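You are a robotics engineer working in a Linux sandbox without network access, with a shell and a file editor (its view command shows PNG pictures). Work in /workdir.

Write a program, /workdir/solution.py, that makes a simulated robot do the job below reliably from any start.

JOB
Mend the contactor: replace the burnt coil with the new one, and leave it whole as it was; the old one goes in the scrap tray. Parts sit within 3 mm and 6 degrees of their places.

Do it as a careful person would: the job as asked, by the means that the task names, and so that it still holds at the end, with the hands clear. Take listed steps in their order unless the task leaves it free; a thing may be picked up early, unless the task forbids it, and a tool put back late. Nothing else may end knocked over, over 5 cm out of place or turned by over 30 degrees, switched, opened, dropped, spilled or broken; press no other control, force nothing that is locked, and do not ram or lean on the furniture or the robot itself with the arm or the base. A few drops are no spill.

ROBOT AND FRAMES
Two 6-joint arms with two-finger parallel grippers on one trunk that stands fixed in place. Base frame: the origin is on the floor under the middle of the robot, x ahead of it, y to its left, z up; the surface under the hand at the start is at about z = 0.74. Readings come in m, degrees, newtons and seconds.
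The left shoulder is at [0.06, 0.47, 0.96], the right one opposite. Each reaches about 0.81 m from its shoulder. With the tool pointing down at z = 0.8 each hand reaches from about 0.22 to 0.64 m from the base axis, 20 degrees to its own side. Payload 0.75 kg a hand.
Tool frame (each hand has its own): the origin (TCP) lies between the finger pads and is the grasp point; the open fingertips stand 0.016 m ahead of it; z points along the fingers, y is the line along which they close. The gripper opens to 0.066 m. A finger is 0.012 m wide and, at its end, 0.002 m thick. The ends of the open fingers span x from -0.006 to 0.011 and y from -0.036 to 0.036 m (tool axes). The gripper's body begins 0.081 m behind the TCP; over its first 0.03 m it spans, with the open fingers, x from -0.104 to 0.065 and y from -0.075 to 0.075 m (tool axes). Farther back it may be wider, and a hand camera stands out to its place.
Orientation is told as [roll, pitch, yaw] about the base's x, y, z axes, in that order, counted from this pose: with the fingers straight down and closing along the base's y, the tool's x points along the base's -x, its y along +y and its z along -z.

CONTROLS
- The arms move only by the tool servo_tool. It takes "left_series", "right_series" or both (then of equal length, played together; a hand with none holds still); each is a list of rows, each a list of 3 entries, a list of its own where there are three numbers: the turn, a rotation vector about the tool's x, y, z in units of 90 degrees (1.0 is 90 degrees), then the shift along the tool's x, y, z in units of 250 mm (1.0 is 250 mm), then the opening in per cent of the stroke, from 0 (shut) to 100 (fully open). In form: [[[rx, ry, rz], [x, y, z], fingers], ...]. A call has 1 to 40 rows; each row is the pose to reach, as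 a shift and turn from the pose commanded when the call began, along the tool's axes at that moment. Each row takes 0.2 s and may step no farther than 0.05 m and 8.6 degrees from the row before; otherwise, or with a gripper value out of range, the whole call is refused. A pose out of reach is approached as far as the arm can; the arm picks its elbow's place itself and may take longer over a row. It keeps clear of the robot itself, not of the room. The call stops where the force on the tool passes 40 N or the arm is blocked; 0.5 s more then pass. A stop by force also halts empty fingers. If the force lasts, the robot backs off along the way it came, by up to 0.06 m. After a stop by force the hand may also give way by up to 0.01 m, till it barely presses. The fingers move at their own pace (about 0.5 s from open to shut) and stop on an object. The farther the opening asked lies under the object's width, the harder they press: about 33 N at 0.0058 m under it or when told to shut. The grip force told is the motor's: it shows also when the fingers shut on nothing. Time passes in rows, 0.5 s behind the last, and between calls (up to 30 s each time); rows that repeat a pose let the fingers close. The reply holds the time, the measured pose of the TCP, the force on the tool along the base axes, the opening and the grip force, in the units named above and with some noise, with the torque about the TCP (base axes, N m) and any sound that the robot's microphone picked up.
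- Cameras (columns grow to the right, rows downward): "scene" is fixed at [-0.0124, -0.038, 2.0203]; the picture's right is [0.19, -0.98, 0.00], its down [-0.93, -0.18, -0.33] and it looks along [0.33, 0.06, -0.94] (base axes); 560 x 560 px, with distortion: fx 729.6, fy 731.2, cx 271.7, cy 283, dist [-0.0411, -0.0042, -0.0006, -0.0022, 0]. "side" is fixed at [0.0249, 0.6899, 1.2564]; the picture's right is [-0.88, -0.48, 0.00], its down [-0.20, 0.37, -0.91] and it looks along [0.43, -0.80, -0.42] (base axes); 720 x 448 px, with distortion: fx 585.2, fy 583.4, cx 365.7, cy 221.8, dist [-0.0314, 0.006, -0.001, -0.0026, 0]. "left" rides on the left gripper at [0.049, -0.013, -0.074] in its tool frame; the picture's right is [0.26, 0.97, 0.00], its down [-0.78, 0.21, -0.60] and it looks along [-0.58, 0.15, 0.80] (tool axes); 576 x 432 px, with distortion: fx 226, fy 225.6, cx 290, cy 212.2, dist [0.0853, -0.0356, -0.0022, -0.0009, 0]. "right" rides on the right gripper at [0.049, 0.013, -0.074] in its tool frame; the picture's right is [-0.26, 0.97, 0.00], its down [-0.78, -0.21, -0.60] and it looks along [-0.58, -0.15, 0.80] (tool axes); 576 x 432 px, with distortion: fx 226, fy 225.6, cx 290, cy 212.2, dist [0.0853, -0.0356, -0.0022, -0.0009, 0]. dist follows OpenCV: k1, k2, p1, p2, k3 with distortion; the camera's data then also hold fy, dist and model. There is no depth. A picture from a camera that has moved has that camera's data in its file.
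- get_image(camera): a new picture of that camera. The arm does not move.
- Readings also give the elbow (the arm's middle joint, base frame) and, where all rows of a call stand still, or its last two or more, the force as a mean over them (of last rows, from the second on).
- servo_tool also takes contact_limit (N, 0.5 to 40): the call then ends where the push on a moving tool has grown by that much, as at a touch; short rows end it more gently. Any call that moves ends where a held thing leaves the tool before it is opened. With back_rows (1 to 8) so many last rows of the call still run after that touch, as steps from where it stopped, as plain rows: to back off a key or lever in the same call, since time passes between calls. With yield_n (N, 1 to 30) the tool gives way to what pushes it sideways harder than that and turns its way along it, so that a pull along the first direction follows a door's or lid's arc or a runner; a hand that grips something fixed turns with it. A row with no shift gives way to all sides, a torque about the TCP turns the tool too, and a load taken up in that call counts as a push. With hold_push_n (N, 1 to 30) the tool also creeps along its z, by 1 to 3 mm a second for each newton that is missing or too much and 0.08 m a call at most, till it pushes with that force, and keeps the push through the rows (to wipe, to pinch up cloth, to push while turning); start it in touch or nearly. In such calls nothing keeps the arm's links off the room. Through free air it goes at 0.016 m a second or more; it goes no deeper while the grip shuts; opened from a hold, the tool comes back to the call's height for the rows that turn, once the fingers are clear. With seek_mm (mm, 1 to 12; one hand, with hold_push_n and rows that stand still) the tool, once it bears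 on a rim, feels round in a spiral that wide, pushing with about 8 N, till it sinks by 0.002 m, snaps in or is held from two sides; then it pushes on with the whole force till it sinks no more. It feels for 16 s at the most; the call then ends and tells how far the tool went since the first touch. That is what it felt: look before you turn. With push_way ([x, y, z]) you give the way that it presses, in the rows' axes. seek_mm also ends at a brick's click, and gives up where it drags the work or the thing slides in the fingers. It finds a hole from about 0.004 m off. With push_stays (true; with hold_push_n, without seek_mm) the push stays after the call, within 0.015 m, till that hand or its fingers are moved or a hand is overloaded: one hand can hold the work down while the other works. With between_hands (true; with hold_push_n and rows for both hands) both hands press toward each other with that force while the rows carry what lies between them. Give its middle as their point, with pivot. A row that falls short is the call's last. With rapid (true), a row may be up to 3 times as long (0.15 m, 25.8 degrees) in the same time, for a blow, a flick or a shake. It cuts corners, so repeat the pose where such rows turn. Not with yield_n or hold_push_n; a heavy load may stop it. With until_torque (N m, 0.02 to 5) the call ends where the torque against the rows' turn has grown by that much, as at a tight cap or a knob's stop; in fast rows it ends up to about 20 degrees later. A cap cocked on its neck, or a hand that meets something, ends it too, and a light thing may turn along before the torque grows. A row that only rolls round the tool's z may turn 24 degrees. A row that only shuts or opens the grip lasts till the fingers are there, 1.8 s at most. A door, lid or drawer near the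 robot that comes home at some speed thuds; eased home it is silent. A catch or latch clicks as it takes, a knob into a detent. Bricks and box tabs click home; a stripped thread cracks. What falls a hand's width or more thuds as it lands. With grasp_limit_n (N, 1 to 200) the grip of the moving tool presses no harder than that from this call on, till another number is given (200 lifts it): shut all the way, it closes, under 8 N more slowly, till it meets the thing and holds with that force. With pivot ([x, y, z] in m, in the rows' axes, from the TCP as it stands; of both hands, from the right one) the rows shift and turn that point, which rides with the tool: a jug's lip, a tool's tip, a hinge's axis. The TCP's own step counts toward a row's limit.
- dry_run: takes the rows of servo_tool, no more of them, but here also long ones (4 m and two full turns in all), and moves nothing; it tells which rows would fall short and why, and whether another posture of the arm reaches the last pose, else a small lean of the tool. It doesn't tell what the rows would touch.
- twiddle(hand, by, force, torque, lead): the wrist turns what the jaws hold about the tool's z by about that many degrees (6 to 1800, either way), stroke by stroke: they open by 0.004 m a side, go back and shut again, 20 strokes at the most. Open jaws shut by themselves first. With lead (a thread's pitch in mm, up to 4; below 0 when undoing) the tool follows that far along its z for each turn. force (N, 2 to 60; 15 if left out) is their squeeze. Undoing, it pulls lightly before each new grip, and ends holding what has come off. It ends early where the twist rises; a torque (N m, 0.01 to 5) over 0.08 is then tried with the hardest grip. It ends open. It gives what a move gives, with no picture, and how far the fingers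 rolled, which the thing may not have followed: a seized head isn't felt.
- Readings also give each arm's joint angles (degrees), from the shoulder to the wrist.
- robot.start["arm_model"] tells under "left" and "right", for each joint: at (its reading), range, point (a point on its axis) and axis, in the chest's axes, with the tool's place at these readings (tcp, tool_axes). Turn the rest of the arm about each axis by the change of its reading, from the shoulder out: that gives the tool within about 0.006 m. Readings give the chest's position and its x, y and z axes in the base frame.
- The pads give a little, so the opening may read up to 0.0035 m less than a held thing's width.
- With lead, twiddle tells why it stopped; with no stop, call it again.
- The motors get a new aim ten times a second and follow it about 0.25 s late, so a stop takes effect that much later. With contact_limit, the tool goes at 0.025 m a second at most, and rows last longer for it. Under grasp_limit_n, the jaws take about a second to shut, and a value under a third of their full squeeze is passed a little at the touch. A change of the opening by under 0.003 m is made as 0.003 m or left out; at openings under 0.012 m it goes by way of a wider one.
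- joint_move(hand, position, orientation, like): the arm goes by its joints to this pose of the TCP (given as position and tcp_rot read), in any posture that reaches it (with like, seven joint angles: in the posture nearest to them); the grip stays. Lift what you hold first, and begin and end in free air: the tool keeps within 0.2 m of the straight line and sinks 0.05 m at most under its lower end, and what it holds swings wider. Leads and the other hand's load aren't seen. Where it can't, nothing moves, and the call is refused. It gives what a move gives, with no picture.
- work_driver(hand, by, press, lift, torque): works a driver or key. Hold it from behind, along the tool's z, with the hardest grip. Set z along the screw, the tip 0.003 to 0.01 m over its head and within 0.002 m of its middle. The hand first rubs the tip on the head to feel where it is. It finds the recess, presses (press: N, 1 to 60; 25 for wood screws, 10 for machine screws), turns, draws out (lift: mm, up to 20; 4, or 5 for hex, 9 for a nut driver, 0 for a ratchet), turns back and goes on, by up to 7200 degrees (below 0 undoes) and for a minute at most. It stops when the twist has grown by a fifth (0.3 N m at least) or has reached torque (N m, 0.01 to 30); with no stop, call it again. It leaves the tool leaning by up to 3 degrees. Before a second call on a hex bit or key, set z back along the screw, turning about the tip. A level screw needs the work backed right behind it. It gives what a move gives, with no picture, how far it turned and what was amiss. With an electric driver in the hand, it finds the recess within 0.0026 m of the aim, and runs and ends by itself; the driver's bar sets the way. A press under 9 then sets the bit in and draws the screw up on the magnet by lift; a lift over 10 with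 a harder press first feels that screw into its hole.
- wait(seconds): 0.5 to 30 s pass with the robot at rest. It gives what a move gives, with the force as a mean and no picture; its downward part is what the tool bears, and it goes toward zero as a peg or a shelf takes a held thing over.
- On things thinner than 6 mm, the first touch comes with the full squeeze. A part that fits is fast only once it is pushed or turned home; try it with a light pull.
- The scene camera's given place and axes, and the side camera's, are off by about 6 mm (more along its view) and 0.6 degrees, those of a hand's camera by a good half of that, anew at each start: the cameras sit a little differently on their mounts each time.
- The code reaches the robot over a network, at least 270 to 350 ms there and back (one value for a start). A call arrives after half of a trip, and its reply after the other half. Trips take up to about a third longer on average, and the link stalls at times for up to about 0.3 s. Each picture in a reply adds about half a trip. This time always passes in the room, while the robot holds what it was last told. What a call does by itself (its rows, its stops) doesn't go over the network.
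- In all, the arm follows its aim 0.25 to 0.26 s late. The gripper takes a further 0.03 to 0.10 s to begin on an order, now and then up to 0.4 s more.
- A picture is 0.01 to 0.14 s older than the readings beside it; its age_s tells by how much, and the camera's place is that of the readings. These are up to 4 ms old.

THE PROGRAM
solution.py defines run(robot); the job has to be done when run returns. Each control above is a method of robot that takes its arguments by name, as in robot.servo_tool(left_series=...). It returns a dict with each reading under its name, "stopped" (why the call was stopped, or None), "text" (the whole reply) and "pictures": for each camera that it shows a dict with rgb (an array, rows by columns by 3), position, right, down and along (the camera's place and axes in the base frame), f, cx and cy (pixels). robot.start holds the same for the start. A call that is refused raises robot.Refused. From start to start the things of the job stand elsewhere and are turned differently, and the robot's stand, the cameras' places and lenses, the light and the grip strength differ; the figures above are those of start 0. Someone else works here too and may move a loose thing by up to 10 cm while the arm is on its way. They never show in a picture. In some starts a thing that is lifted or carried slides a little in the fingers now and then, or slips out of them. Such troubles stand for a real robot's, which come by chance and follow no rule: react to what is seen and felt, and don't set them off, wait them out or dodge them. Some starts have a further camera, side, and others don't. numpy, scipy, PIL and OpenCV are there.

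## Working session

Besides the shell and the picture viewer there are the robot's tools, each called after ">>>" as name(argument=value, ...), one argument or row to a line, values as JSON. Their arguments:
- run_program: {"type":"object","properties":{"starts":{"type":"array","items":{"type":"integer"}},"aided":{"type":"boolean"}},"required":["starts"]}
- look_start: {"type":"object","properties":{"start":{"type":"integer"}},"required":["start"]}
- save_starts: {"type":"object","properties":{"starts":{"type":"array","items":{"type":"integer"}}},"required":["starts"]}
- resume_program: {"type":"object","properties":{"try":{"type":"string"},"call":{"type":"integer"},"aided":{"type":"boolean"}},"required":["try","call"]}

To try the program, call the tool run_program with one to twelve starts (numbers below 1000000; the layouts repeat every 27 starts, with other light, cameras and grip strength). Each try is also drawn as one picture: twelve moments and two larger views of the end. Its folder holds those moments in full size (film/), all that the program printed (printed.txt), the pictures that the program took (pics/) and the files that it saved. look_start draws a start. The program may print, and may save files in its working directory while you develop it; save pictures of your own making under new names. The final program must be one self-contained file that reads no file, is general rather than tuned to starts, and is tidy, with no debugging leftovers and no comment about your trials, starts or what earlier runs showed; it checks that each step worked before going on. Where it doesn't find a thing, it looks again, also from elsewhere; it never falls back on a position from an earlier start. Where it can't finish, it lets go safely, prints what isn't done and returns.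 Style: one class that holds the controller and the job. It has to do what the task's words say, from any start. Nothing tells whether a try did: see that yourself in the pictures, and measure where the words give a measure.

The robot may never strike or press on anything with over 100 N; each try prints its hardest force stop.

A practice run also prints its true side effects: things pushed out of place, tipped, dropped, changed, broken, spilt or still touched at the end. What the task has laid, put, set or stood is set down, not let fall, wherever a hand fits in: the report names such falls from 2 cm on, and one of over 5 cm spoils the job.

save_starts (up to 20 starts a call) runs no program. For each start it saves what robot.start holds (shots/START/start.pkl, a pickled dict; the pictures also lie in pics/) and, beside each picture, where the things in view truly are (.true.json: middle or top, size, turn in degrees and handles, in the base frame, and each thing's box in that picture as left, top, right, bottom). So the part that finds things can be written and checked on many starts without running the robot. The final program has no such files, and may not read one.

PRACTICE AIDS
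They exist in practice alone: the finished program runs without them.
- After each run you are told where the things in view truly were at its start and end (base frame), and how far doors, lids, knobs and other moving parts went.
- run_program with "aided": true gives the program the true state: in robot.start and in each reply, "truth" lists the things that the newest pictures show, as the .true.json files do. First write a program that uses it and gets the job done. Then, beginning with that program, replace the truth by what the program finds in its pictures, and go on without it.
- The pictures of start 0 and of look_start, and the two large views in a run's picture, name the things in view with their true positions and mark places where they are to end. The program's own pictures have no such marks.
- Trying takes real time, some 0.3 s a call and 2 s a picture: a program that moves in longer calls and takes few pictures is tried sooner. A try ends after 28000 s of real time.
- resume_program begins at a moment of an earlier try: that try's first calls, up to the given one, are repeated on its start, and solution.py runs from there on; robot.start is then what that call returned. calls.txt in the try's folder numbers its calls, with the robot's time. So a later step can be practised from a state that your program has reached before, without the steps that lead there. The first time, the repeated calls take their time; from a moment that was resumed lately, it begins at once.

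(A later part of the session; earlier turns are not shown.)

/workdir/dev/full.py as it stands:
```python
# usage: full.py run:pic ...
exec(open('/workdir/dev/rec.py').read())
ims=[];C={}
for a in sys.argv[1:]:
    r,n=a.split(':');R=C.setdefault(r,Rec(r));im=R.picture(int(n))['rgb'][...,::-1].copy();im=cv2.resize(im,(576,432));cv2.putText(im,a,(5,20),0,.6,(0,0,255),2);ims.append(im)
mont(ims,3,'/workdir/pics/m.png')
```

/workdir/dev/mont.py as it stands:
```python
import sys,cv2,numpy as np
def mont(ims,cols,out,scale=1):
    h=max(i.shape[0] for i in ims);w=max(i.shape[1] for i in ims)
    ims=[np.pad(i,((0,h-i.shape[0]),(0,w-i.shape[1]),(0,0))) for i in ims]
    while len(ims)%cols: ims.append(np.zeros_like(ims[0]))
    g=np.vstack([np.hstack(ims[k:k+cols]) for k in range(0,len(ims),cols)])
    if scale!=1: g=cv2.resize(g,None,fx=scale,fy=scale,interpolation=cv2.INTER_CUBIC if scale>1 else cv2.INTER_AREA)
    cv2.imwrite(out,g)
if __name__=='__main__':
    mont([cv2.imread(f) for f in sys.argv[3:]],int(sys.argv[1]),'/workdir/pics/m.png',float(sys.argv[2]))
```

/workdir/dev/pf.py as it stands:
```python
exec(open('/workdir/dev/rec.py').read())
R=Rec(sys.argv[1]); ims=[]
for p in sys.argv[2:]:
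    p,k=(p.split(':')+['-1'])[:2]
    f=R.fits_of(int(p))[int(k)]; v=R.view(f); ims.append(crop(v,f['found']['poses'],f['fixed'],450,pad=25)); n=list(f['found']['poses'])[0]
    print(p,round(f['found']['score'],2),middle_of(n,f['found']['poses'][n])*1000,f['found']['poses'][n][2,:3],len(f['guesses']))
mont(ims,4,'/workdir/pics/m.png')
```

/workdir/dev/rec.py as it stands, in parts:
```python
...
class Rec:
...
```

```bash
cd /workdir; grep -v '^     mv\|^   fit\|mount' runs/042_start154/log.txt | cut -c1-230 | head -110
```

```text
  t=8 p0 SEARCH base 0.92/303 [353.46  48.76] up=[0. 0. 1.]; 0.38/233 [ 605.23 -341.05] up=[0. 0. 1.]; 0.27/442 [605.68 -95.3 ] up=[0. 0. 1.];
  t=8 p0 SEARCH tray 0.76/219 [358.24 -93.26] up=[0. 0. 1.]; 0.23/252 [350.07 -29.52] up=[0. 0. 1.];
  t=8 p0 SEARCH new coil 0.84/156 [476.79  28.13] up=[0. 0. 1.]; 0.83/156 [476.51  28.18] up=[0. 0. 1.]; 0.84/156 [476.67  27.97] up=[0. 0. 1.];
t=8 call 3 p1 PLAN cover->aside left via=aside up=[0. 0. 1.]>[0. 0. 1.] from [353.45  46.26 822.  ] lean -0 span 0.519 roll 35 to [399.98 217.5  770.  ] lean -0 span 0.424 roll 54
  t=34 descend touch=False e=[ 1.17 -1.35  1.53] F=[1.9, -3.5, 6.2]
  t=37 grip 55.1 F=[-6.4, 8.2, 3.7] skew=[-2.82 -0.55 -3.27] off=[-2.38 -3.48  3.73]
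  t=41 call 15 HEARD pop STOP None F=[2.8, -3.7, 5.7] w=55.1
  t=47 descend touch=True e=[ 0.32  0.11 26.51] F=[-5.7, 3.5, 13.5]
t=53 call 25 p5 PLAN carrier->aside left via=aside up=[0. 0. 1.]>[0. 0. 1.] from [353.45  46.26 817.  ] lean -0 span 0.519 roll 32 to [299.98 217.5  764.  ] lean -0 span 0.348 roll 41
  t=67 descend touch=False e=[-0.58  0.62 -2.73] F=[-3.3, 5.5, 3.3]
  t=74 grip 31.3 F=[10.2, -15.6, 9.4] skew=[-2.88 -0.38 -3.22] off=[-2.03 -3.61  3.97]
  t=78 call 39 HEARD None STOP stopped in row 14 (left hand): the held thing left the tool; the commanded pose is now the measured one F=[-0.1, 0.9, -1.1] w=0.0
Trouble: the carrier left the fingers.
  t=90 p7 SEARCH carrier 0.25/140 [233.29 209.84] up=[0. 0. 1.]; 0.15/141 [232.75 179.53] up=[0. 0. 1.]; 0.16/140 [233.88 225.2 ] up=[0. 0. 1.];
  t=95 p8 SEARCH carrier 0.60/168 [231.27 207.13] up=[-1.  0.  0.]; 0.62/154 [229.62 206.54] up=[1. 0. 0.]; 0.61/145 [229.35 206.72] up=[1. 0. 0.]; 0.24/43 [384.24 -69.78] up=[0. 1. 0.];
  t=107 p9 SEARCH carrier 0.86/127 [223.69 203.7 ] up=[1. 0. 0.]; 0.83/128 [223.97 204.05] up=[1. 0. 0.]; 0.82/128 [224.26 204.55] up=[1. 0. 0.];
  t=119 p10 SEARCH carrier 0.59/164 [230.14 206.98] up=[1. 0. 0.]; 0.58/167 [229.97 207.31] up=[1. 0. 0.]; 0.55/175 [229.14 207.08] up=[1. 0. 0.]; 0.52/57 [395.04 -85.81] up=[ 0.  0. -1.];
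  t=131 p11 SEARCH carrier 0.59/149 [228.5  205.34] up=[1. 0. 0.]; 0.57/152 [228.34 206.1 ] up=[1. 0. 0.]; 0.44/167 [228.17 216.39] up=[1. 0. 0.]; 0.25/39 [385.87 -69.19] up=[0. 1. 0.];
  t=144 p12 PERCH carrier [299.34 219.49 780.62] 0.00
t=144 call 55 p13 PLAN armature->aside left via=aside up=[0. 0. 1.]>[0. 0. 1.] from [353.45  46.26 810.1 ] lean -0 span 0.518 roll 32 to [299.98 257.5  764.  ] lean -0 span 0.321 roll 44
  t=188 descend touch=False e=[-0.25  1.22 -1.97] F=[-6.4, 8.3, 4.0]
  t=192 grip 19.4 F=[2.8, -5.0, 6.1] skew=[-3.11 -0.85 -3.1 ] off=[-2.7  -3.42  4.13]
  t=202 descend touch=True e=[ 0.69  0.15 24.35] F=[-3.7, 1.6, 14.2]
t=208 call 78 p17 PLAN burnt coil->tray right via=tray up=[0. 0. 1.]>[0. 0. 1.] from [353.44  44.96 781.77] lean 20 span 0.534 roll -42 to [356.22 -96.48 773.77] lean 20 span 0.409 roll -13
  t=232 descend touch=False e=[-0.3   0.41  0.56] F=[-4.7, -6.1, 5.0]
  t=234 grip 47.3 F=[-7.8, -11.8, 4.8] skew=[ 3.38  1.36 -5.83] off=[2.04 6.07 6.53]
  t=246 descend touch=True e=[ 0.28 -0.02 22.51] F=[-8.0, -9.0, 15.5]
t=252 call 101 p21 PLAN new coil->seat left via=seat up=[0. 0. 1.]>[0. 0. 1.] from [474.72  31.33 769.77] lean 20 span 0.537 roll 10 to [353.49  52.57 781.77] lean 20 span 0.457 roll 51
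  t=275 descend touch=False e=[-0.65  0.45 -0.15] F=[-18.9, 19.1, 3.8]
  t=277 grip 47.3 F=[-6.2, 7.5, 4.6] skew=[-2.57 -2.33 -3.15] off=[-2.7  -3.42  6.82]
  t=290 p25 entered [ 1.09 -1.82 33.56] [-0.44 -0.31  0.18]
  t=302 descend touch=True e=[ 0.4  -0.79 10.04] F=[-9.4, 11.4, 16.6]
  t=302 sunk True [ 0.13 -0.47  2.02] [ 0.57  0.5  -0.07]
  t=308 SEATED? new coil [ 0.24 -0.77  0.19] [-0.    0.01  0.12]
t=308 call 134 p27 PLAN armature->seat left via=seat up=[-0. -0.  1.]>[0. 0. 1.] from [301.49 256.21 764.  ] lean 0 span 0.323 roll 46 to [353.45  46.26 810.1 ] lean -0 span 0.518 roll 33
  t=322 descend touch=False e=[-0.31 -0.46 -0.21] F=[-0.1, 0.5, 6.7]
  t=323 grip 19.4 F=[-1.6, 0.8, 7.5] skew=[-2.82 -2.17 -3.31] off=[-2.09 -3.7   4.89]
  t=325 p29 grip moved [ 0.07  0.3  -1.14] [-0.28 -2.44  0.77]
  t=339 p32 entered [0.64 0.88 8.06] [1.16 0.38 0.13]
  t=344 descend touch=True e=[ 1.11 -0.4   8.18] F=[-1.4, 0.8, 15.7]
  t=344 sunk True [ 0.86 -0.02  0.24] [ 0.91  0.64 -0.09]
  t=349 SEATED? armature [ 0.37 -0.39  0.04] [-0.    0.    0.32]
t=349 call 163 p34 PLAN carrier->seat left via=aside up=[-1.  0.  0.]>[-1.  0.  0.] from [237.1  201.2  775.45] lean -10 span 0.381 roll 37 to [494.21 145.97 775.45] lean -10 span 0.478 roll -139
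  t=372 descend touch=True e=[-0.39 -0.79  6.76] F=[-7.3, 12.6, 22.6]
Trouble: the carrier does not let the fingers down beside it.
  t=385 p37 SEARCH carrier 0.24/140 [232.9  209.55] up=[0. 0. 1.]; 0.18/141 [233.15 186.73] up=[0. 0. 1.]; 0.17/140 [233.6  224.76] up=[0. 0. 1.];
  t=390 p38 SEARCH carrier 0.54/156 [227.07 211.38] up=[1. 0. 0.]; 0.55/155 [227.1  211.28] up=[1. 0. 0.]; 0.54/157 [227.07 211.54] up=[1. 0. 0.]; 0.39/40 [373.47 -74.74] up=[0. 1. 0.];
  t=400 p39 SEARCH carrier 0.54/160 [227.46 210.96] up=[1. 0. 0.]; 0.52/160 [227.44 211.08] up=[1. 0. 0.]; 0.53/157 [227.59 210.75] up=[1. 0. 0.]; 0.40/41 [373.61 -75.16] up=[0. 1. 0.];
  t=411 p40 SEARCH carrier 0.54/172 [227.95 211.62] up=[1. 0. 0.]; 0.56/172 [227.81 211.68] up=[1. 0. 0.]; 0.54/170 [228.03 211.65] up=[1. 0. 0.]; 0.26/48 [369.81 -79.05] up=[0. 1. 0.];
  t=422 p41 SEARCH carrier 0.55/156 [226.85 207.66] up=[1. 0. 0.]; 0.55/157 [226.92 207.38] up=[1. 0. 0.]; 0.55/155 [226.67 208.03] up=[1. 0. 0.]; 0.43/38 [373.95 -75.11] up=[0. 1. 0.];
  t=431 SEATED? carrier [-137.96  161.04  -36.  ] [ 1.15 84.8   3.05]
  t=431 p43 PERCH carrier [230.03 207.58 756.  ] 0.65
t=431 call 193 p44 PLAN carrier->seat left via=aside up=[-1.   0.   0.1]>[-1.  0.  0.] from [230.47 212.79 778.6 ] lean 12 span 0.300 roll 64 to [505.79 142.81 776.15] lean 15 span 0.573 roll 63
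Trouble: the carrier is not where it was expected.
  t=488 p45 SEARCH carrier 0.24/140 [233.02 209.76] up=[0. 0. 1.]; 0.18/141 [233.25 186.83] up=[0. 0. 1.]; 0.16/140 [233.35 224.64] up=[0. 0. 1.];
  t=493 p46 SEARCH carrier 0.55/179 [224.32 210.95] up=[1. 0. 0.]; 0.50/152 [224.36 210.89] up=[1. 0. 0.]; 0.46/163 [224.48 207.67] up=[1. 0. 0.]; 0.28/82 [366.93 -80.3 ] up=[ 0. -1.  0.];
  t=503 p47 SEARCH carrier 0.56/169 [226.88 210.9 ] up=[-1.  0.  0.]; 0.56/169 [226.92 210.88] up=[-1.  0.  0.]; 0.51/165 [224.39 210.59] up=[1. 0. 0.]; 0.29/59 [349.51 -86.04] up=[ 0. -1.  0.];
  t=513 p48 SEARCH carrier 0.52/162 [224.54 208.53] up=[1. 0. 0.]; 0.49/166 [224.49 211.58] up=[1. 0. 0.]; 0.50/164 [224.53 211.5 ] up=[1. 0. 0.]; 0.31/83 [367.12 -81.53] up=[ 0. -1.  0.];
  t=524 p49 SEARCH carrier 0.57/159 [223.23 207.38] up=[1. 0. 0.]; 0.54/160 [223.27 207.17] up=[1. 0. 0.]; 0.56/159 [223.15 207.59] up=[1. 0. 0.]; 0.20/41 [371.47 -89.15] up=[0. 1. 0.];
  t=533 SEATED? carrier [-137.87  161.11  -35.96] [-118.56    2.26 -130.99]
  t=533 p51 PERCH carrier [226.56 210.87 757.91] 0.64
t=533 call 211 p52 PLAN carrier->seat left via=aside up=[-1.   0.1  0.1]>[-1.  0.  0.] from [230.36 212.62 778.79] lean 12 span 0.300 roll 62 to [505.79 142.81 776.15] lean 15 span 0.573 roll 63
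Trouble: the carrier is not where it was expected.
  t=589 p53 SEARCH carrier 0.25/140 [232.97 209.55] up=[0. 0. 1.]; 0.18/141 [232.98 186.73] up=[0. 0. 1.]; 0.19/152 [230.57 222.56] up=[0. 0. 1.];
  t=594 p54 SEARCH carrier 0.53/154 [223.86 211.13] up=[1. 0. 0.]; 0.52/154 [223.86 211.07] up=[1. 0. 0.]; 0.52/155 [223.95 211.09] up=[1. 0. 0.]; 0.36/51 [344.05 -85.32] up=[ 0. -1.  0.];
  t=604 p55 SEARCH carrier 0.56/169 [226.12 211.33] up=[-1.  0.  0.]; 0.56/169 [226.1  211.26] up=[-1.  0.  0.]; 0.50/141 [226.13 211.18] up=[-1.  0.  0.]; 0.16/40 [345.65 -88.26] up=[ 0. -1.  0.];
  t=613 p56 SEARCH carrier 0.53/163 [224.5  212.26] up=[1. 0. 0.]; 0.53/165 [224.48 212.35] up=[1. 0. 0.]; 0.52/163 [224.54 212.39] up=[1. 0. 0.]; 0.16/48 [374.36 -96.11] up=[-1.  0.  0.];
  t=623 p57 SEARCH carrier 0.54/160 [223.16 207.34] up=[1. 0. 0.]; 0.52/161 [223.22 207.09] up=[1. 0. 0.]; 0.53/160 [223.13 207.54] up=[1. 0. 0.]; 0.23/47 [ 374.73 -100.14] up=[-1.  0.  0.];
  t=633 SEATED? carrier [-138.31  161.56  -35.36] [ 0.41 84.4   2.29]
  t=633 p59 PERCH carrier [226.64 210.94 758.04] 0.68
t=633 call 229 p60 PLAN carrier->seat left via=aside up=[-1.   0.   0.1]>[-1.  0.  0.] from [229.97 213.65 779.3 ] lean 13 span 0.296 roll 66 to [505.79 142.81 776.15] lean 15 span 0.573 roll 63
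Trouble: the carrier is not where it was expected.
  t=685 p61 SEARCH carrier 0.25/140 [233.17 209.81] up=[0. 0. 1.]; 0.18/141 [232.96 186.79] up=[0. 0. 1.]; 0.17/140 [233.48 224.83] up=[0. 0. 1.];
  t=690 p62 SEARCH carrier 0.51/154 [223.82 210.91] up=[1. 0. 0.]; 0.51/154 [223.86 210.87] up=[1. 0. 0.]; 0.50/155 [223.9  210.99] up=[1. 0. 0.]; 0.27/84 [346.92 -93.47] up=[0. 1. 0.];
  t=699 p63 SEARCH carrier 0.52/166 [223.75 210.67] up=[1. 0. 0.]; 0.52/165 [223.81 210.61] up=[1. 0. 0.]; 0.52/166 [223.77 210.71] up=[1. 0. 0.]; 0.29/93 [346.01 -90.28] up=[ 0. -1.  0.];
  t=706 p64 SEARCH carrier 0.52/160 [223.88 208.81] up=[1. 0. 0.]; 0.50/164 [223.66 212.16] up=[1. 0. 0.]; 0.50/162 [223.76 212.17] up=[1. 0. 0.]; 0.16/48 [372.58 -93.91] up=[-1.  0.  0.];
  t=713 p65 SEARCH carrier 0.54/160 [222.74 207.14] up=[1. 0. 0.]; 0.55/159 [222.68 207.29] up=[1. 0. 0.]; 0.53/160 [222.85 206.83] up=[1. 0. 0.]; 0.24/46 [ 376.01 -100.84] up=[-1.  0.  0.];
  t=719 SEATED? carrier [-138.42  160.99  -35.56] [-2.5  84.03 -0.58]
  t=719 p67 PERCH carrier [226.21 211.39 758.61] 0.55
  t=749 p68 PERCH carrier [353.46  48.76 803.  ] 0.00
t=749 call 249 p69 PLAN carrier->seat left via=aside up=[-1.  -0.   0.1]>[-1.  0.  0.] from [229.9  205.66 778.61] lean -8 span 0.356 roll 33 to [494.21 145.97 775.45] lean -10 span 0.478 roll -138
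Trouble: the carrier is not where it was expected.
  t=783 p72 SEARCH carrier 0.25/140 [233.11 209.57] up=[0. 0. 1.]; 0.18/141 [233.2  186.68] up=[0. 0. 1.]; 0.17/140 [233.59 224.73] up=[0. 0. 1.];
  t=788 p73 SEARCH carrier 0.57/180 [223.81 210.88] up=[1. 0. 0.]; 0.50/154 [223.76 210.82] up=[1. 0. 0.]; 0.49/154 [223.82 210.85] up=[1. 0. 0.]; 0.19/45 [372.46 -93.26] up=[-1.  0.  0.];
  t=795 p74 SEARCH carrier 0.54/157 [223.01 211.28] up=[1. 0. 0.]; 0.54/156 [222.98 211.31] up=[1. 0. 0.]; 0.53/156 [223.09 211.29] up=[1. 0. 0.]; 0.28/80 [363.45 -79.57] up=[ 0. -1.  0.];
  t=801 p75 SEARCH carrier 0.52/162 [224.01 208.53] up=[1. 0. 0.]; 0.53/162 [224.07 208.5 ] up=[1. 0. 0.]; 0.50/163 [223.96 211.93] up=[1. 0. 0.]; 0.29/62 [348.98 -87.25] up=[ 0. -1.  0.];
  t=809 p76 SEARCH carrier 0.55/158 [222.29 207.59] up=[1. 0. 0.]; 0.54/160 [222.36 207.28] up=[1. 0. 0.]; 0.48/159 [222.23 210.05] up=[1. 0. 0.]; 0.29/53 [ 375.31 -102.59] up=[-1.  0.  0.];
  t=816 SEATED? carrier [-138.39  161.51  -34.88] [121.34   2.81 132.8 ]
  t=816 p78 PERCH carrier [229.48 206.57 758.47] 0.64
t=816 call 272 p79 PLAN carrier->seat left via=aside up=[-1.  -0.   0.1]>[-1.  0.  0.] from [230.22 205.93 779.04] lean -9 span 0.359 roll 33 to [494.21 145.97 775.45] lean -10 span 0.478 roll -139
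Trouble: the carrier is not where it was expected.
  t=866 p82 SEARCH carrier 0.25/140 [233.19 209.79] up=[0. 0. 1.]; 0.23/140 [233.46 210.97] up=[0. 0. 1.]; 0.19/141 [233.01 186.6 ] up=[0. 0. 1.];
  t=871 p83 SEARCH carrier 0.53/155 [223.93 210.77] up=[1. 0. 0.]; 0.53/156 [223.98 210.76] up=[1. 0. 0.]; 0.52/155 [223.94 210.71] up=[1. 0. 0.]; 0.17/45 [372.85 -93.02] up=[-1.  0.  0.];
  t=878 p84 SEARCH carrier 0.52/156 [223.33 211.15] up=[1. 0. 0.]; 0.52/155 [223.41 211.18] up=[1. 0. 0.]; 0.52/157 [223.32 211.12] up=[1. 0. 0.]; 0.28/80 [364.03 -78.97] up=[ 0. -1.  0.];
  t=885 p85 SEARCH carrier 0.57/183 [222.91 211.02] up=[1. 0. 0.]; 0.56/183 [222.94 211.02] up=[1. 0. 0.]; 0.50/155 [222.97 210.9 ] up=[1. 0. 0.]; 0.28/46 [348.74 -84.99] up=[ 0. -1.  0.];
  t=892 p86 SEARCH carrier 0.51/163 [223.64 211.9 ] up=[1. 0. 0.]; 0.52/160 [223.85 208.32] up=[1. 0. 0.]; 0.50/163 [223.74 211.86] up=[1. 0. 0.]; 0.28/46 [ 378.31 -102.48] up=[-1.  0.  0.];
  t=900 SEATED? carrier [-138.03  160.63  -36.14] [-0.24 84.59  1.82]
  t=900 p88 PERCH carrier [228.36 206.48 759.01] 0.65
t=900 call 296 p89 PLAN carrier->seat left via=aside up=[-1.   0.   0.1]>[-1.  0.  0.] from [230.3  213.02 778.45] lean 14 span 0.295 roll 70 to [505.79 142.81 776.15] lean 15 span 0.573 roll 65
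Trouble: the carrier is not where it was expected.
  t=946 p90 SEARCH carrier 0.26/140 [233.01 209.55] up=[0. 0. 1.]; 0.19/141 [232.83 186.8 ] up=[0. 0. 1.]; 0.17/140 [233.84 224.62] up=[0. 0. 1.];
  t=951 p91 SEARCH carrier 0.56/181 [224.58 211.2 ] up=[1. 0. 0.]; 0.50/154 [224.56 211.04] up=[1. 0. 0.]; 0.47/169 [224.6  208.06] up=[1. 0. 0.]; 0.33/44 [367.05 -71.18] up=[0. 1. 0.];
  t=958 p92 SEARCH carrier 0.55/169 [226.7  210.29] up=[-1.  0.  0.]; 0.56/169 [226.69 210.32] up=[-1.  0.  0.]; 0.51/165 [224.24 209.98] up=[1. 0. 0.]; 0.34/60 [348.63 -86.48] up=[ 0. -1.  0.];
  t=964 p93 SEARCH carrier 0.55/160 [223.45 208.89] up=[1. 0. 0.]; 0.51/163 [223.4  212.25] up=[1. 0. 0.]; 0.51/162 [223.47 212.29] up=[1. 0. 0.]; 0.12/47 [369.3  -84.81] up=[0. 1. 0.];
  t=972 p94 SEARCH carrier 0.56/159 [222.78 207.37] up=[1. 0. 0.]; 0.55/159 [222.85 207.14] up=[1. 0. 0.]; 0.55/159 [222.77 207.46] up=[1. 0. 0.]; 0.34/58 [ 355.71 -105.42] up=[-1.  0.  0.];
  t=979 SEATED? carrier [-138.25  161.31  -34.58] [-1.55 83.94 -0.1 ]
  t=979 p96 PERCH carrier [226.49 210.48 757.81] 0.68
t=979 call 314 p97 PLAN carrier->seat left via=aside up=[-1.  -0.   0.1]>[-1.  0.  0.] from [230.01 205.57 779.53] lean -9 span 0.359 roll 32 to [494.21 145.97 775.45] lean -10 span 0.478 roll -139
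Trouble: the carrier is not where it was expected.
  t=1031 p100 SEARCH carrier 0.24/140 [232.95 209.48] up=[0. 0. 1.]; 0.18/141 [233.28 186.7 ] up=[0. 0. 1.]; 0.17/140 [234.06 224.45] up=[0. 0. 1.];
```

```bash
cd /workdir; grep -n -B14 -A10 'STOP [^N]' runs/042_start152/log.txt | cut -c1-230 | head -90
```

```text
1-   mount left 0.99 [ 50.1  -13.77 -74.84]
2-   mount right 0.95 [ 48.63  15.51 -76.07]
3-     mv t=2 travel n=6 z=237.7 e=[-1.21  2.28 -2.3 ] want=[  6.57 -13.89  21.7   -0.02  -8.43   6.5 ] miss=[ 0.49  0.14  0.33 -0.01 -0.11  0.7 ] F=[12.8, -0.9, 2.5]
4:  t=4 call 2 HEARD None STOP stopped in row 4 (right hand): the force on the tool passed its limit at 40 N (the readings are from after the stop); the commanded pose is now the measured one F=[-19.5, -27.6, -10.7] w=66.0
5-     mv t=4 travel n=21 z=237.1 e=[ 40.41 452.08  -2.9 ] want=[-58.08 -62.98  90.67  -0.09 -28.51 -57.9 ] miss=[ 55.49  60.15 -86.22   0.1   27.09  54.9 ] F=[-19.5, -27.6, -10.7]
6-Trouble: stopped in row 4 (right hand): the force on the tool passed its limit at 40 N (the readings are from after the stop); the commanded pose is now the measured one.
7-   mount left 0.99 [ 50.1  -13.77 -74.84]
8-   mount right 0.95 [ 48.63  15.51 -76.07]
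9-     mv t=13 travel n=21 z=237.4 e=[-1.39  5.08 -2.6 ] want=[-55.65 -60.82  87.26  -0.08 -27.66 -54.9 ] miss=[ 1.84  0.37  0.18 -1.07  0.17  2.  ] F=[14.8, 1.3, 3.3]
10-   fit p0 ['base', 'cover'] s=0.75 n=433 u=0.8 d=[ 8.14  3.51 -0.02] r=[-0.   -0.01  0.31]
11-   fit p0 ['base', 'cover'] s=0.27 n=416 u=2.7 d=[-14.48 -24.03  -0.03] r=[-0.    0.    1.58]
12-   fit p0 ['base', 'cover'] s=0.17 n=418 u=0.5 d=[ 0.36  4.88 -0.  ] r=[-0.    0.    0.19]
13-  t=13 p0 SEARCH base 0.75/433 [464.47 188.11] up=[0. 0. 1.]; 0.27/416 [601.54 276.31] up=[0. 0. 1.]; 0.17/418 [ 476.67 -139.74] up=[0. 0. 1.];
14-   fit p0 ['tray'] s=0.54 n=217 u=1.6 d=[ -4.98 -12.19  -0.01] r=[ 0.    0.   -3.74]
```

```bash
cd /workdir; cat > /tmp/q.py <<'E'
exec(open('/workdir/dev/rec.py').read())
R=Rec('042_start152')
print({k:v for k,v in R.start.items() if k.startswith(('left','right'))})
for c in R.log[:3]:
    print(c[0], {k:v for k,v in c[2].items() if k.startswith(('right','stopped'))})
    print(c[2]['text'][:600])
import glob
for d in sorted(glob.glob('/workdir/runs/04[012]_start*')):
    R=Rec(d.split('/')[-1]); print(d[-12:],R.start['right_position'],R.start['right_joint angles'],R.start['left_position'])
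E
python3 /tmp/q.py | cut -c1-700
```

```text
{'left_position': [0.4078, 0.4299, 1.0152], 'left_tcp_rot': [0.1, 0.6, 0.0], 'left_wrist_force': [0.0, 0.3, 0.6], 'left_moment': [-0.01, 0.05, -0.01], 'left_grip_width': 0.066, 'left_gripper_force': 0.0, 'left_joint angles': [6.6, -0.7, 0.0, 99.5, 0.0, 81.9, 6.5], 'left_elbow': [0.115, 0.4641, 1.2609], 'right_position': [0.3533, 0.0016, 0.9725], 'right_tcp_rot': [-0.7, 0.5, 0.2], 'right_wrist_force': [-1.9, -1.6, -0.1], 'right_moment': [-0.01, 0.0, -0.02], 'right_grip_width': 0.066, 'right_gripper_force': 0.0, 'right_joint angles': [58.1, 48.4, 0.0, 30.5, 0.1, 102.0, 57.9], 'right_elbow': [0.2, -0.246, 1.1138]}
servo_tool {'stopped': None, 'right_position': [0.3529, 0.0011, 0.973], 'right_tcp_rot': [-0.8, 0.6, 0.2], 'right_wrist_force': [0.3, -0.1, 0.7], 'right_moment': [-0.28, 0.25, 0.04], 'right_grip_width': 0.066, 'right_gripper_force': 0.1, 'right_joint angles': [58.1, 48.4, 0.0, 30.4, 0.1, 102.2, 57.9], 'right_elbow': [0.199, -0.246, 1.114]}
time: 2.1
left_position: [0.3283, 0.4722, 0.9777]
left_tcp_rot: [0.0, 0.4, -0.2]
left_wrist_force: [12.8, -0.9, 2.5]
left_moment: [0.1, 0.36, 0.02]
left_grip_width: 0.066
left_gripper_force: 0.0
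left_joint angles: [-0.5, -14.4, 0.0, 121.5, 0.0, 73.3, -0.7]
left_elbow: [0.0429, 0.47, 1.2649]
right_position: [0.3529, 0.0011, 0.973]
right_tcp_rot: [-0.8, 0.6, 0.2]
right_wrist_force: [0.3, -0.1, 0.7]
right_moment: [-0.28, 0.25, 0.04]
right_grip_width: 0.066
right_gripper_force: 0.1
right_joint angles: [58.1, 48.4, 0.0, 30.4, 0.1, 102.2, 57.9]
right_elbow: [0.199, -0.246, 1.114]
left joints allow a
servo_tool {'stopped': 'stopped in row 4 (right hand): the force on the tool passed its limit at 40 N (the readings are from after the stop); the commanded pose is now the measured one', 'right_position': [0.3703, -0.018, 0.9771], 'right_tcp_rot': [-0.8, 0.6, 0.6], 'right_wrist_force': [-19.5, -27.6, -10.7], 'right_moment': [0.21, -0.33, 0.02], 'right_grip_width': 0.066, 'right_gripper_force': 0.0, 'right_joint angles': [55.5, 45.6, 0.0, 34.9, 0.1, 100.5, 54.9], 'right_elbow': [0.2049, -0.2588, 1.1272], "right joints allow a turn about the tool's z of": [120.0, -230.0], 'stopped in row 4 (right hand)': 'the force on the tool passed its limit at 40 N (the readings are from after the stop); th
time: 3.6
left_position: [0.3281, 0.4717, 0.9775]
left_tcp_rot: [-0.1, 0.4, -0.2]
left_wrist_force: [-2.2, -0.7, -3.1]
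left_moment: [0.1, -0.31, 0.03]
left_grip_width: 0.066
left_gripper_force: 0.0
left_joint angles: [-0.5, -14.5, 0.0, 121.6, 0.1, 73.3, -0.7]
left_elbow: [0.0429, 0.47, 1.2649]
right_position: [0.3703, -0.018, 0.9771]
right_tcp_rot: [-0.8, 0.6, 0.6]
right_wrist_force: [-19.5, -27.6, -10.7]
right_moment: [0.21, -0.33, 0.02]
right_grip_width: 0.066
right_gripper_force: 0.0
right_joint angles: [55.5, 45.6, 0.0, 34.9, 0.1, 100.5, 54.9]
right_elbow: [0.2049, -0.2588, 1.1272]
right j
servo_tool {'stopped': None, 'right_position': [0.3695, -0.0166, 0.9759], 'right_tcp_rot': [-1.0, 0.8, 0.7], 'right_wrist_force': [-17.2, -25.0, -8.7], 'right_mean force': [-18.53, -27.1, -9.67], 'right_moment': [0.28, -0.27, 0.0], 'right_grip_width': 0.066, 'right_gripper_force': 0.1, 'right_joint angles': [55.7, 46.2, 0.0, 34.0, 0.1, 101.1, 54.9], 'right_elbow': [0.2051, -0.257, 1.125], "right joints allow a turn about the tool's z of": [120.0, -230.0]}
time: 4.6
left_position: [0.3282, 0.4723, 0.9776]
left_tcp_rot: [-0.2, 0.4, -0.2]
left_wrist_force: [-4.9, -2.0, -2.9]
left_mean force: [-4.47, -0.95, -2.97]
left_moment: [0.14, -0.3, 0.02]
left_grip_width: 0.066
left_gripper_force: 0.0
left_joint angles: [-0.6, -14.5, 0.0, 121.6, 0.2, 73.3, -0.9]
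left_elbow: [0.0429, 0.47, 1.2649]
right_position: [0.3695, -0.0166, 0.9759]
right_tcp_rot: [-1.0, 0.8, 0.7]
right_wrist_force: [-17.2, -25.0, -8.7]
right_mean force: [-18.53, -27.1, -9.67]
right_moment: [0.28, -0.27, 0.0]
right_grip_width: 0.066
right_gripper_force: 0.1
right_joint angles: [55.7, 46
040_start126 [0.2822, -0.0664, 1.0536] [61.1, 21.6, 0.0, 61.5, 0.1, 97.7, 61.0] [0.4258, 0.3088, 1.055]
040_start127 [0.3377, -0.1065, 1.0316] [52.7, 20.2, 0.0, 67.8, 0.0, 92.6, 52.6] [0.364, 0.2068, 1.0547]
040_start128 [0.2711, -0.1039, 1.0767] [60.0, 13.2, 0.0, 69.5, 0.1, 97.8, 59.8] [0.3344, 0.1161, 0.9969]
040_start129 [0.3164, -0.16, 1.0477] [50.4, 8.7, 0.0, 81.3, 0.1, 90.6, 50.3] [0.3174, 0.1584, 1.0601]
040_start130 [0.3382, -0.1045, 0.9744] [52.7, 21.4, 0.0, 76.9, 0.1, 82.4, 52.5] [0.3866, 0.16, 0.9746]
040_start131 [0.3514, -0.0405, 0.9729] [55.8, 35.2, 0.0, 54.3, 0.0, 91.2, 55.7] [0.4224, 0.3725, 1.0367]
040_start132 [0.3374, -0.1061, 1.0042] [52.7, 20.5, 0.0, 72.6, 0.1, 87.8, 52.5] [0.375, 0.2388, 1.0692]
040_start133 [0.3387, -0.104, 0.9746] [52.7, 21.5, 0.0, 76.8, 0.0, 82.4, 52.6] [0.4079, 0.3124, 1.0618]
040_start134 [0.3476, -0.0664, 0.9739] [54.5, 29.3, 0.0, 64.3, 0.0, 87.2, 54.4] [0.3686, 0.1982, 0.9968]
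040_start135 [0.3449, -0.0803, 1.0367] [53.9, 26.6, 0.0, 56.8, 0.0, 97.4, 53.8] [0.4008, 0.2205, 1.0157]
040_start136 [0.3464, -0.0724, 1.0204] [54.2, 28.1, 0.0, 57.4, 0.1, 95.3, 54.1] [0.3804, 0.3242, 1.0539]
040_start137 [0.3443, -0.0838, 1.0317] [53.7, 25.6, 0.0, 59.4, 0.0, 95.7, 53.6] [0.3804, 0.2344, 1.0555]
041_start139 [0.2851, -0.0516, 1.0502] [61.7, 25.1, 0.0, 56.5, 0.0, 99.2, 61.7] [0.3899, 0.2819, 1.0438]
041_start140 [0.3897, -0.1522, 0.9739] [43.9, 21.1, 0.0, 77.5, 0.1, 82.1, 43.7] [0.3249, 0.1412, 1.0513]
041_start141 [0.3213, -0.1494, 1.0298] [50.8, 11.0, 0.0, 81.6, 0.1, 88.0, 50.7] [0.2703, 0.1054, 1.0728]
041_start142 [0.3519, -0.0368, 0.9728] [56.0, 36.3, 0.0, 52.6, 0.1, 92.0, 55.9] [0.329, 0.2593, 1.0673]
041_start144 [0.2794, -0.0777, 1.0672] [60.8, 19.1, 0.0, 62.7, 0.0, 98.8, 60.7] [0.3589, 0.2153, 1.0505]
041_start145 [0.3513, -0.043, 1.0082] [55.7, 35.3, 0.0, 47.5, 0.0, 97.9, 55.5] [0.4436, 0.2724, 0.9964]
041_start146 [0.3867, -0.1584, 0.9746] [43.6, 19.8, 0.0, 79.3, 0.1, 81.6, 43.5] [0.3548, 0.2225, 1.0734]
041_start147 [0.3512, -0.0451, 1.019] [55.6, 35.3, 0.0, 45.3, 0.0, 100.2, 55.4] [0.3075, 0.3251, 1.0747]
041_start148 [0.2871, -0.039, 1.0402] [62.2, 27.9, 0.0, 54.0, 0.0, 99.0, 62.0] [0.3918, 0.3098, 1.0028]
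041_start149 [0.3381, -0.103, 0.974] [52.9, 21.7, 0.0, 76.5, 0.0, 82.6, 52.8] [0.3609, 0.2124, 1.0596]
041_start150 [0.3921, -0.1448, 0.9742] [44.4, 22.6, 0.0, 75.1, 0.0, 83.1, 44.3] [0.361, 0.2102, 1.0267]
041_start151 [0.2721, -0.1, 1.0779] [60.2, 14.3, 0.0, 67.8, 0.0, 98.6, 60.0] [0.2717, 0.1022, 1.0646]
042_start152 [0.3533, 0.0016, 0.9725] [58.1, 48.4, 0.0, 30.5, 0.1, 102.0, 57.9] [0.4078, 0.4299, 1.0152]
042_start153 [0.2851, -0.0513, 1.0517] [61.7, 25.1, 0.0, 56.2, 0.0, 99.4, 61.7] [0.3065, 0.1774, 1.0896]
042_start154 [0.3356, -0.1133, 1.019] [52.3, 18.9, 0.0, 72.3, 0.0, 89.6, 52.2] [0.3628, 0.209, 1.051]
042_start155 [0.3103, -0.1707, 1.0579] [50.1, 6.3, 0.0, 82.5, 0.1, 91.7, 49.9] [0.3318, 0.1232, 1.0421]
042_start156 [0.377, -0.1803, 0.975] [42.4, 15.5, 0.0, 85.8, 0.1, 79.5, 42.3] [0.3862, 0.161, 0.9744]
042_start157 [0.3365, -0.109, 0.975] [52.5, 20.4, 0.0, 78.3, 0.1, 81.9, 52.2] [0.3215, 0.1491, 1.0094]
042_start158 [0.3445, -0.0814, 1.0264] [53.8, 26.0, 0.0, 59.7, 0.0, 95.1, 53.6] [0.3412, 0.2427, 1.0999]
042_start159 [0.2828, -0.0636, 1.0537] [61.2, 22.3, 0.0, 60.2, 0.1, 98.3, 61.1] [0.3675, 0.1984, 1.0025]
042_start160 [0.2868, -0.0454, 1.0623] [61.9, 27.3, 0.0, 50.6, 0.0, 102.8, 61.8] [0.4166, 0.2396, 1.0131]
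042_start161 [0.3447, -0.0788, 0.9737] [54.0, 26.6, 0.0, 68.7, -0.1, 85.4, 53.9] [0.3702, 0.2623, 1.0184]
042_start162 [0.336, -0.1123, 1.0383] [52.3, 19.2, 0.0, 68.1, 0.1, 93.4, 52.3] [0.3107, 0.1706, 1.0552]
042_start163 [0.2865, -0.0454, 1.0512] [61.9, 26.6, 0.0, 54.0, 0.1, 100.1, 61.7] [0.4422, 0.3839, 1.0424]
```

```bash
cd /workdir; python3 dev/full.py 042_start154:7 042_start154:9 042_start154:34 042_start154:36 042_start154:38 042_start154:44; ls runs/042_start154
```

```text
calls.txt
film
film.png
log.txt
pics
printed.txt
record.pkl
solution.py
```

View /workdir/pics/m.png

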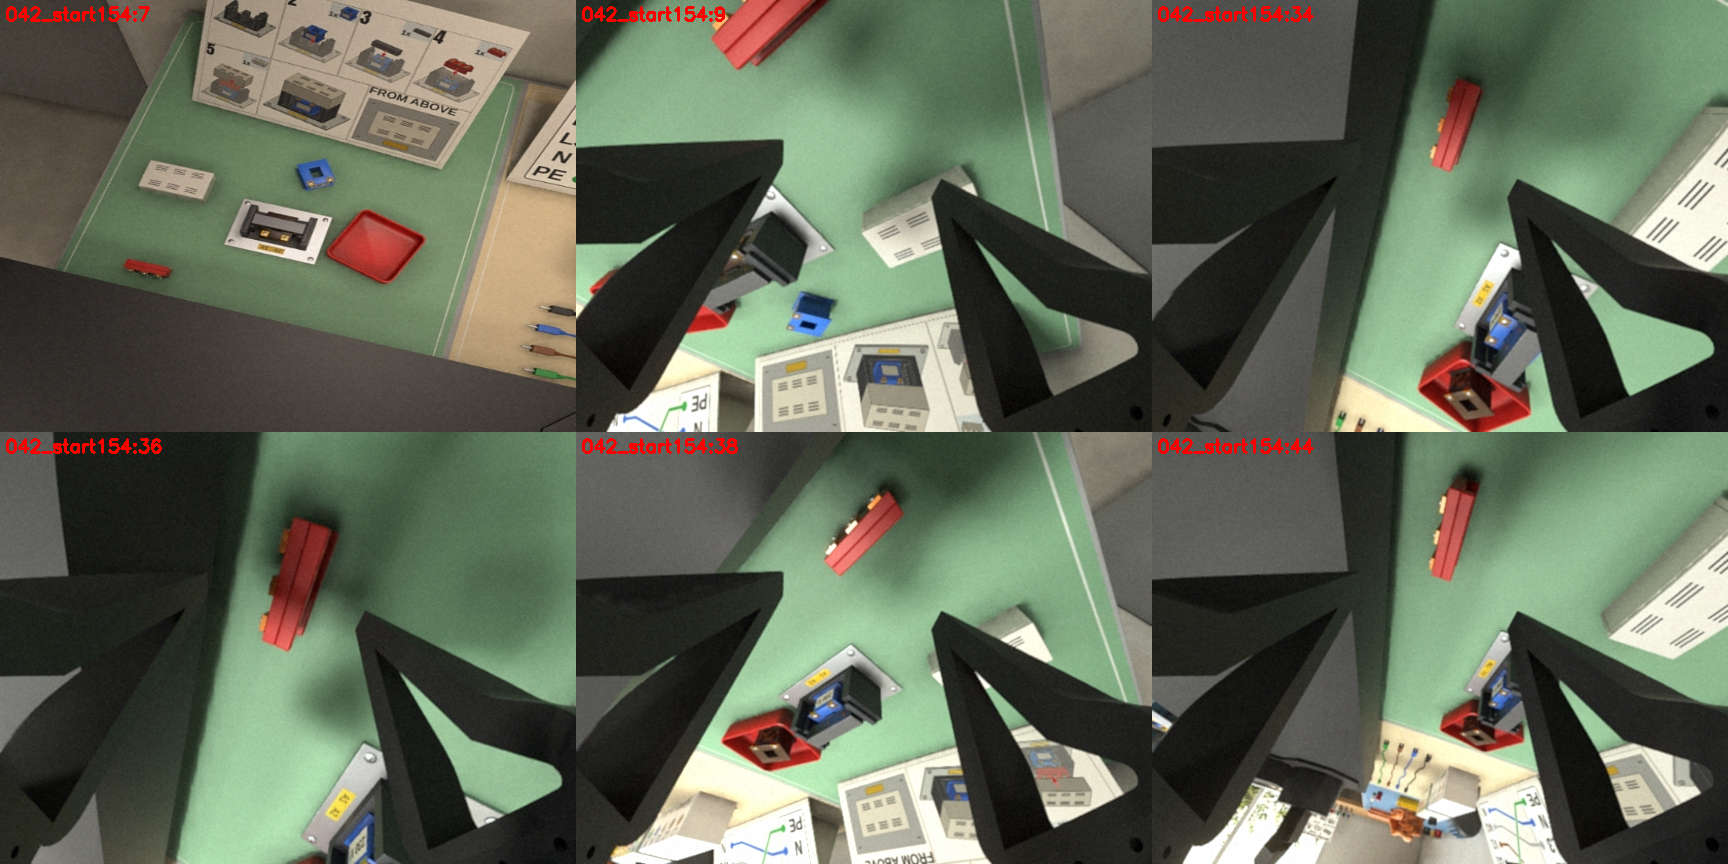

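```bash
cd /workdir; sed -n '/call 163 p34/,/p37 SEARCH/p' runs/042_start154/log.txt | cut -c1-220; sed -n '/call 193 p44/,/p45 SEARCH/p' runs/042_start154/log.txt | cut -c1-220;  sed -n '/call 249 p69/,/p72 SEARCH/p' runs/042_start154/log.txt | cut -c1-220; python3 dev/pf.py 042_start154 34 35 36 44 69 70 71 43
```

```text
t=349 call 163 p34 PLAN carrier->seat left via=aside up=[-1.  0.  0.]>[-1.  0.  0.] from [237.1  201.2  775.45] lean -10 span 0.381 roll 37 to [494.21 145.97 775.45] lean -10 span 0.478 roll -139
     mv t=357 travel n=11 z=138.9 e=[ 0.9  -0.65  2.11] want=[  4.79 -25.59  43.12  -9.84  -2.02   6.23] miss=[ 0.2  -0.2  -0.2  -0.25  0.18 -0.03] F=[2.6, -2.8, 6.3]
   fit p34 ['carrier'] s=0.79 n=136 u=1.6 d=[-3.37  2.1   1.08] r=[ 0.05  3.65 -0.05]
     mv t=361 glide n=8 z=68.0 e=[-0.01  0.11  1.54] want=[ 1.36  9.15  3.24 -2.46 -9.38  4.68] miss=[-0.07 -0.22 -0.02  0.16  0.22 -0.28] F=[2.1, -3.9, 5.9]
   fit p35 ['carrier'] s=0.55 n=210 u=1.8 d=[-7.26 -2.27  2.27] r=[ 0.12  1.4  -0.61]
     mv t=363 glide n=1 z=67.2 e=[0.79 0.86 0.68] want=[-0.44  0.36 -0.25 -1.14  0.95  0.94] miss=[ 0.14 -0.13  0.04  0.13  0.07  0.26] F=[-8.2, 12.5, 3.2]
   fit p36 ['carrier'] s=0.62 n=208 u=0.7 d=[0.04 0.91 0.23] r=[0.08 0.38 0.08]
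     mv t=366 nudge n=1 z=63.5 e=[ 0.03 -0.67  1.08] want=[ 0.    0.81  0.    0.   -0.41  0.  ] miss=[-0.05 -0.04 -0.19 -0.02  0.28  0.  ] F=[-8.2, 11.4, 5.4]
     mv t=368 nudge n=1 z=57.7 e=[-0.46 -0.13  0.5 ] want=[ 0.    0.94  0.    0.   -0.71  0.  ] miss=[-0.03  0.01 -0.09 -0.06  0.24  0.  ] F=[-7.0, 8.7, 5.0]
     mv t=369 nudge n=1 z=51.6 e=[ 0.07 -0.24 -0.39] want=[ 0.    0.8   0.    0.   -0.83  0.  ] miss=[ 0.03  0.07 -0.02 -0.09 -0.07  0.2 ] F=[-7.2, 8.8, 5.0]
     mv t=370 nudge n=1 z=46.4 e=[-0.58  0.24 -0.49] want=[ 0.    0.69  0.    0.   -0.59  0.  ] miss=[-0.04  0.17 -0.08 -0.02  0.18  0.  ] F=[-6.0, 7.9, 6.1]
     mv t=371 nudge n=1 z=43.9 e=[-0.15  0.01  2.15] want=[ 0.    0.62  0.    0.   -0.8   0.  ] miss=[ 0.   -0.21 -0.11  0.    0.49  0.  ] F=[-10.1, 13.5, 12.6]
     mv t=372 nudge n=1 z=43.7 e=[-0.3 -0.4  7. ] want=[ 0.    1.    0.    0.   -1.06  0.25] miss=[-0.03 -0.93 -0.08 -0.01  1.09  0.55] F=[-7.3, 12.6, 22.6]
  t=372 descend touch=True e=[-0.39 -0.79  6.76] F=[-7.3, 12.6, 22.6]
Trouble: the carrier does not let the fingers down beside it.
     mv t=376 glide n=4 z=73.7 e=[ 0.   0.7 -0.4] want=[-0.   -4.13 -0.28  0.33  4.32 -0.93] miss=[-0.    0.2  -0.14  0.17  0.29  0.03] F=[-3.4, 3.0, -10.1]
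     mv t=385 travel n=20 z=241.8 e=[-1.81  0.32  1.77] want=[ 48.3  -39.92  14.08  13.17   0.68 -47.65] miss=[ 0.23 -0.76  0.36 -0.25 -0.06  0.05] F=[14.5, -0.4, 1.9]
   fit p37 ['carrier'] s=0.24 n=140 u=0.7 d=[5.89 2.96 0.  ] r=[ 0.   -0.   -0.32]
   fit p37 ['carrier'] s=0.17 n=140 u=1.6 d=[  5.26 -13.77  -0.01] r=[ 0.   -0.    0.25]
   fit p37 ['carrier'] s=0.18 n=141 u=1.6 d=[ 7.47 11.87  0.01] r=[-0.   -0.   -1.16]
  t=385 p37 SEARCH carrier 0.24/140 [232.9  209.55] up=[0. 0. 1.]; 0.18/141 [233.15 186.73] up=[0. 0. 1.]; 0.17/140 [233.6  224.76] up=[0. 0. 1.];
t=431 call 193 p44 PLAN carrier->seat left via=aside up=[-1.   0.   0.1]>[-1.  0.  0.] from [230.47 212.79 778.6 ] lean 12 span 0.300 roll 64 to [505.79 142.81 776.15] lean 15 span 0.573 roll 63
     mv t=477 travel n=14 z=142.7 e=[-0.06  0.48  1.52] want=[ 12.88   1.61   5.83 -19.66  -5.64  58.82] miss=[ 0.11 -0.18 -0.12  0.01  0.44 -0.12] F=[0.7, -0.8, 7.6]
   fit p44 ['carrier'] s=0.42 n=191 u=2.1 d=[-7.01 -8.61 -1.91] r=[-0.98  3.05 -2.77]
Trouble: the carrier is not where it was expected.
     mv t=488 travel n=14 z=241.0 e=[ 0.29 -1.08  0.97] want=[ 42.2  -15.46  -4.73  21.77  17.59 -60.85] miss=[-0.1  -0.09 -0.11 -0.18  0.07  0.15] F=[0.0, -0.8, -9.5]
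   fit p45 ['carrier'] s=0.24 n=140 u=0.8 d=[6.01 3.17 0.  ] r=[-0.   -0.   -0.28]
   fit p45 ['carrier'] s=0.16 n=140 u=1.6 d=[  5.01 -13.89  -0.01] r=[ 0.   -0.    0.15]
   fit p45 ['carrier'] s=0.18 n=141 u=1.6 d=[ 7.57 11.97  0.01] r=[-0.   -0.   -0.74]
  t=488 p45 SEARCH carrier 0.24/140 [233.02 209.76] up=[0. 0. 1.]; 0.18/141 [233.25 186.83] up=[0. 0. 1.]; 0.16/140 [233.35 224.64] up=[0. 0. 1.];
t=749 call 249 p69 PLAN carrier->seat left via=aside up=[-1.  -0.   0.1]>[-1.  0.  0.] from [229.9  205.66 778.61] lean -8 span 0.356 roll 33 to [494.21 145.97 775.45] lean -10 span 0.478 roll -138
     mv t=766 travel n=11 z=142.5 e=[-0.34  0.54  2.12] want=[ 3.56 -9.86 24.1  -8.46 12.96 39.13] miss=[ 0.09 -0.3  -0.01 -0.11  0.36 -0.13] F=[1.7, -2.9, 5.7]
   fit p69 ['carrier'] s=0.58 n=140 u=2.5 d=[11.28 -3.54 -0.99] r=[-0.25 -0.41 -1.26]
     mv t=769 glide n=8 z=68.8 e=[-0.54  0.39  1.01] want=[ -0.01   9.33   3.36  -0.09 -13.02   2.99] miss=[-0.02 -0.25  0.17 -0.02  0.04 -0.39] F=[2.1, -2.3, 6.6]
   fit p70 ['carrier'] s=0.57 n=209 u=2.0 d=[-7.34 -1.42 -4.37] r=[-0.11  0.35  0.89]
     mv t=771 glide n=1 z=68.4 e=[-0.62 -0.3   0.62] want=[-0.66  0.51  0.67 -0.91 -1.09 -0.46] miss=[-0.12 -0.04 -0.07  0.02  0.21 -0.04] F=[3.4, -3.3, 6.0]
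   fit p71 ['carrier'] s=0.43 n=211 u=1.0 d=[-2.7  -2.34  0.62] r=[-0.    0.17 -0.11]
Trouble: the carrier is not where it was expected.
     mv t=776 glide n=4 z=93.8 e=[-0.4  1.1 -3.9] want=[ 0.   -4.13 -0.82  0.37  4.9  -0.8 ] miss=[-0.01  0.69 -0.01  0.13 -0.13  0.1 ] F=[-1.7, 2.1, -10.2]
     mv t=783 travel n=19 z=240.4 e=[-2.71 -0.88  0.37] want=[ 51.09 -32.83   7.79  10.07   7.93 -41.85] miss=[-0.09 -0.51  0.41 -0.16  0.14  0.15] F=[14.2, -1.2, 1.1]
   fit p72 ['carrier'] s=0.25 n=140 u=0.8 d=[6.1  2.98 0.  ] r=[ 0.   -0.   -0.99]
   fit p72 ['carrier'] s=0.17 n=140 u=1.6 d=[  5.25 -13.8   -0.01] r=[ 0.   -0.    0.34]
   fit p72 ['carrier'] s=0.18 n=141 u=1.6 d=[ 7.53 11.82  0.01] r=[-0.   -0.   -1.16]
  t=783 p72 SEARCH carrier 0.25/140 [233.11 209.57] up=[0. 0. 1.]; 0.18/141 [233.2  186.68] up=[0. 0. 1.]; 0.17/140 [233.59 224.73] up=[0. 0. 1.];
34 0.79 [227.9  209.23 757.08] [-1.    0.   -0.06] 1
35 0.55 [228.43 206.85 758.27] [-1.    0.   -0.02] 1
36 0.62 [229.69 207.65 756.23] [-1.    0.   -0.01] 1
44 0.42 [219.56 202.25 756.  ] [-1.    0.03  0.04] 1
69 0.58 [237.36 207.32 757.48] [-0.99 -0.04  0.11] 1
70 0.57 [229.14 206.46 754.1 ] [-0.99 -0.04  0.1 ] 1
71 0.43 [226.78 204.22 759.08] [-0.99 -0.04  0.1 ] 1
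43 0.85 [226.56 210.87 757.91] [-0.99  0.05  0.09] 1
```

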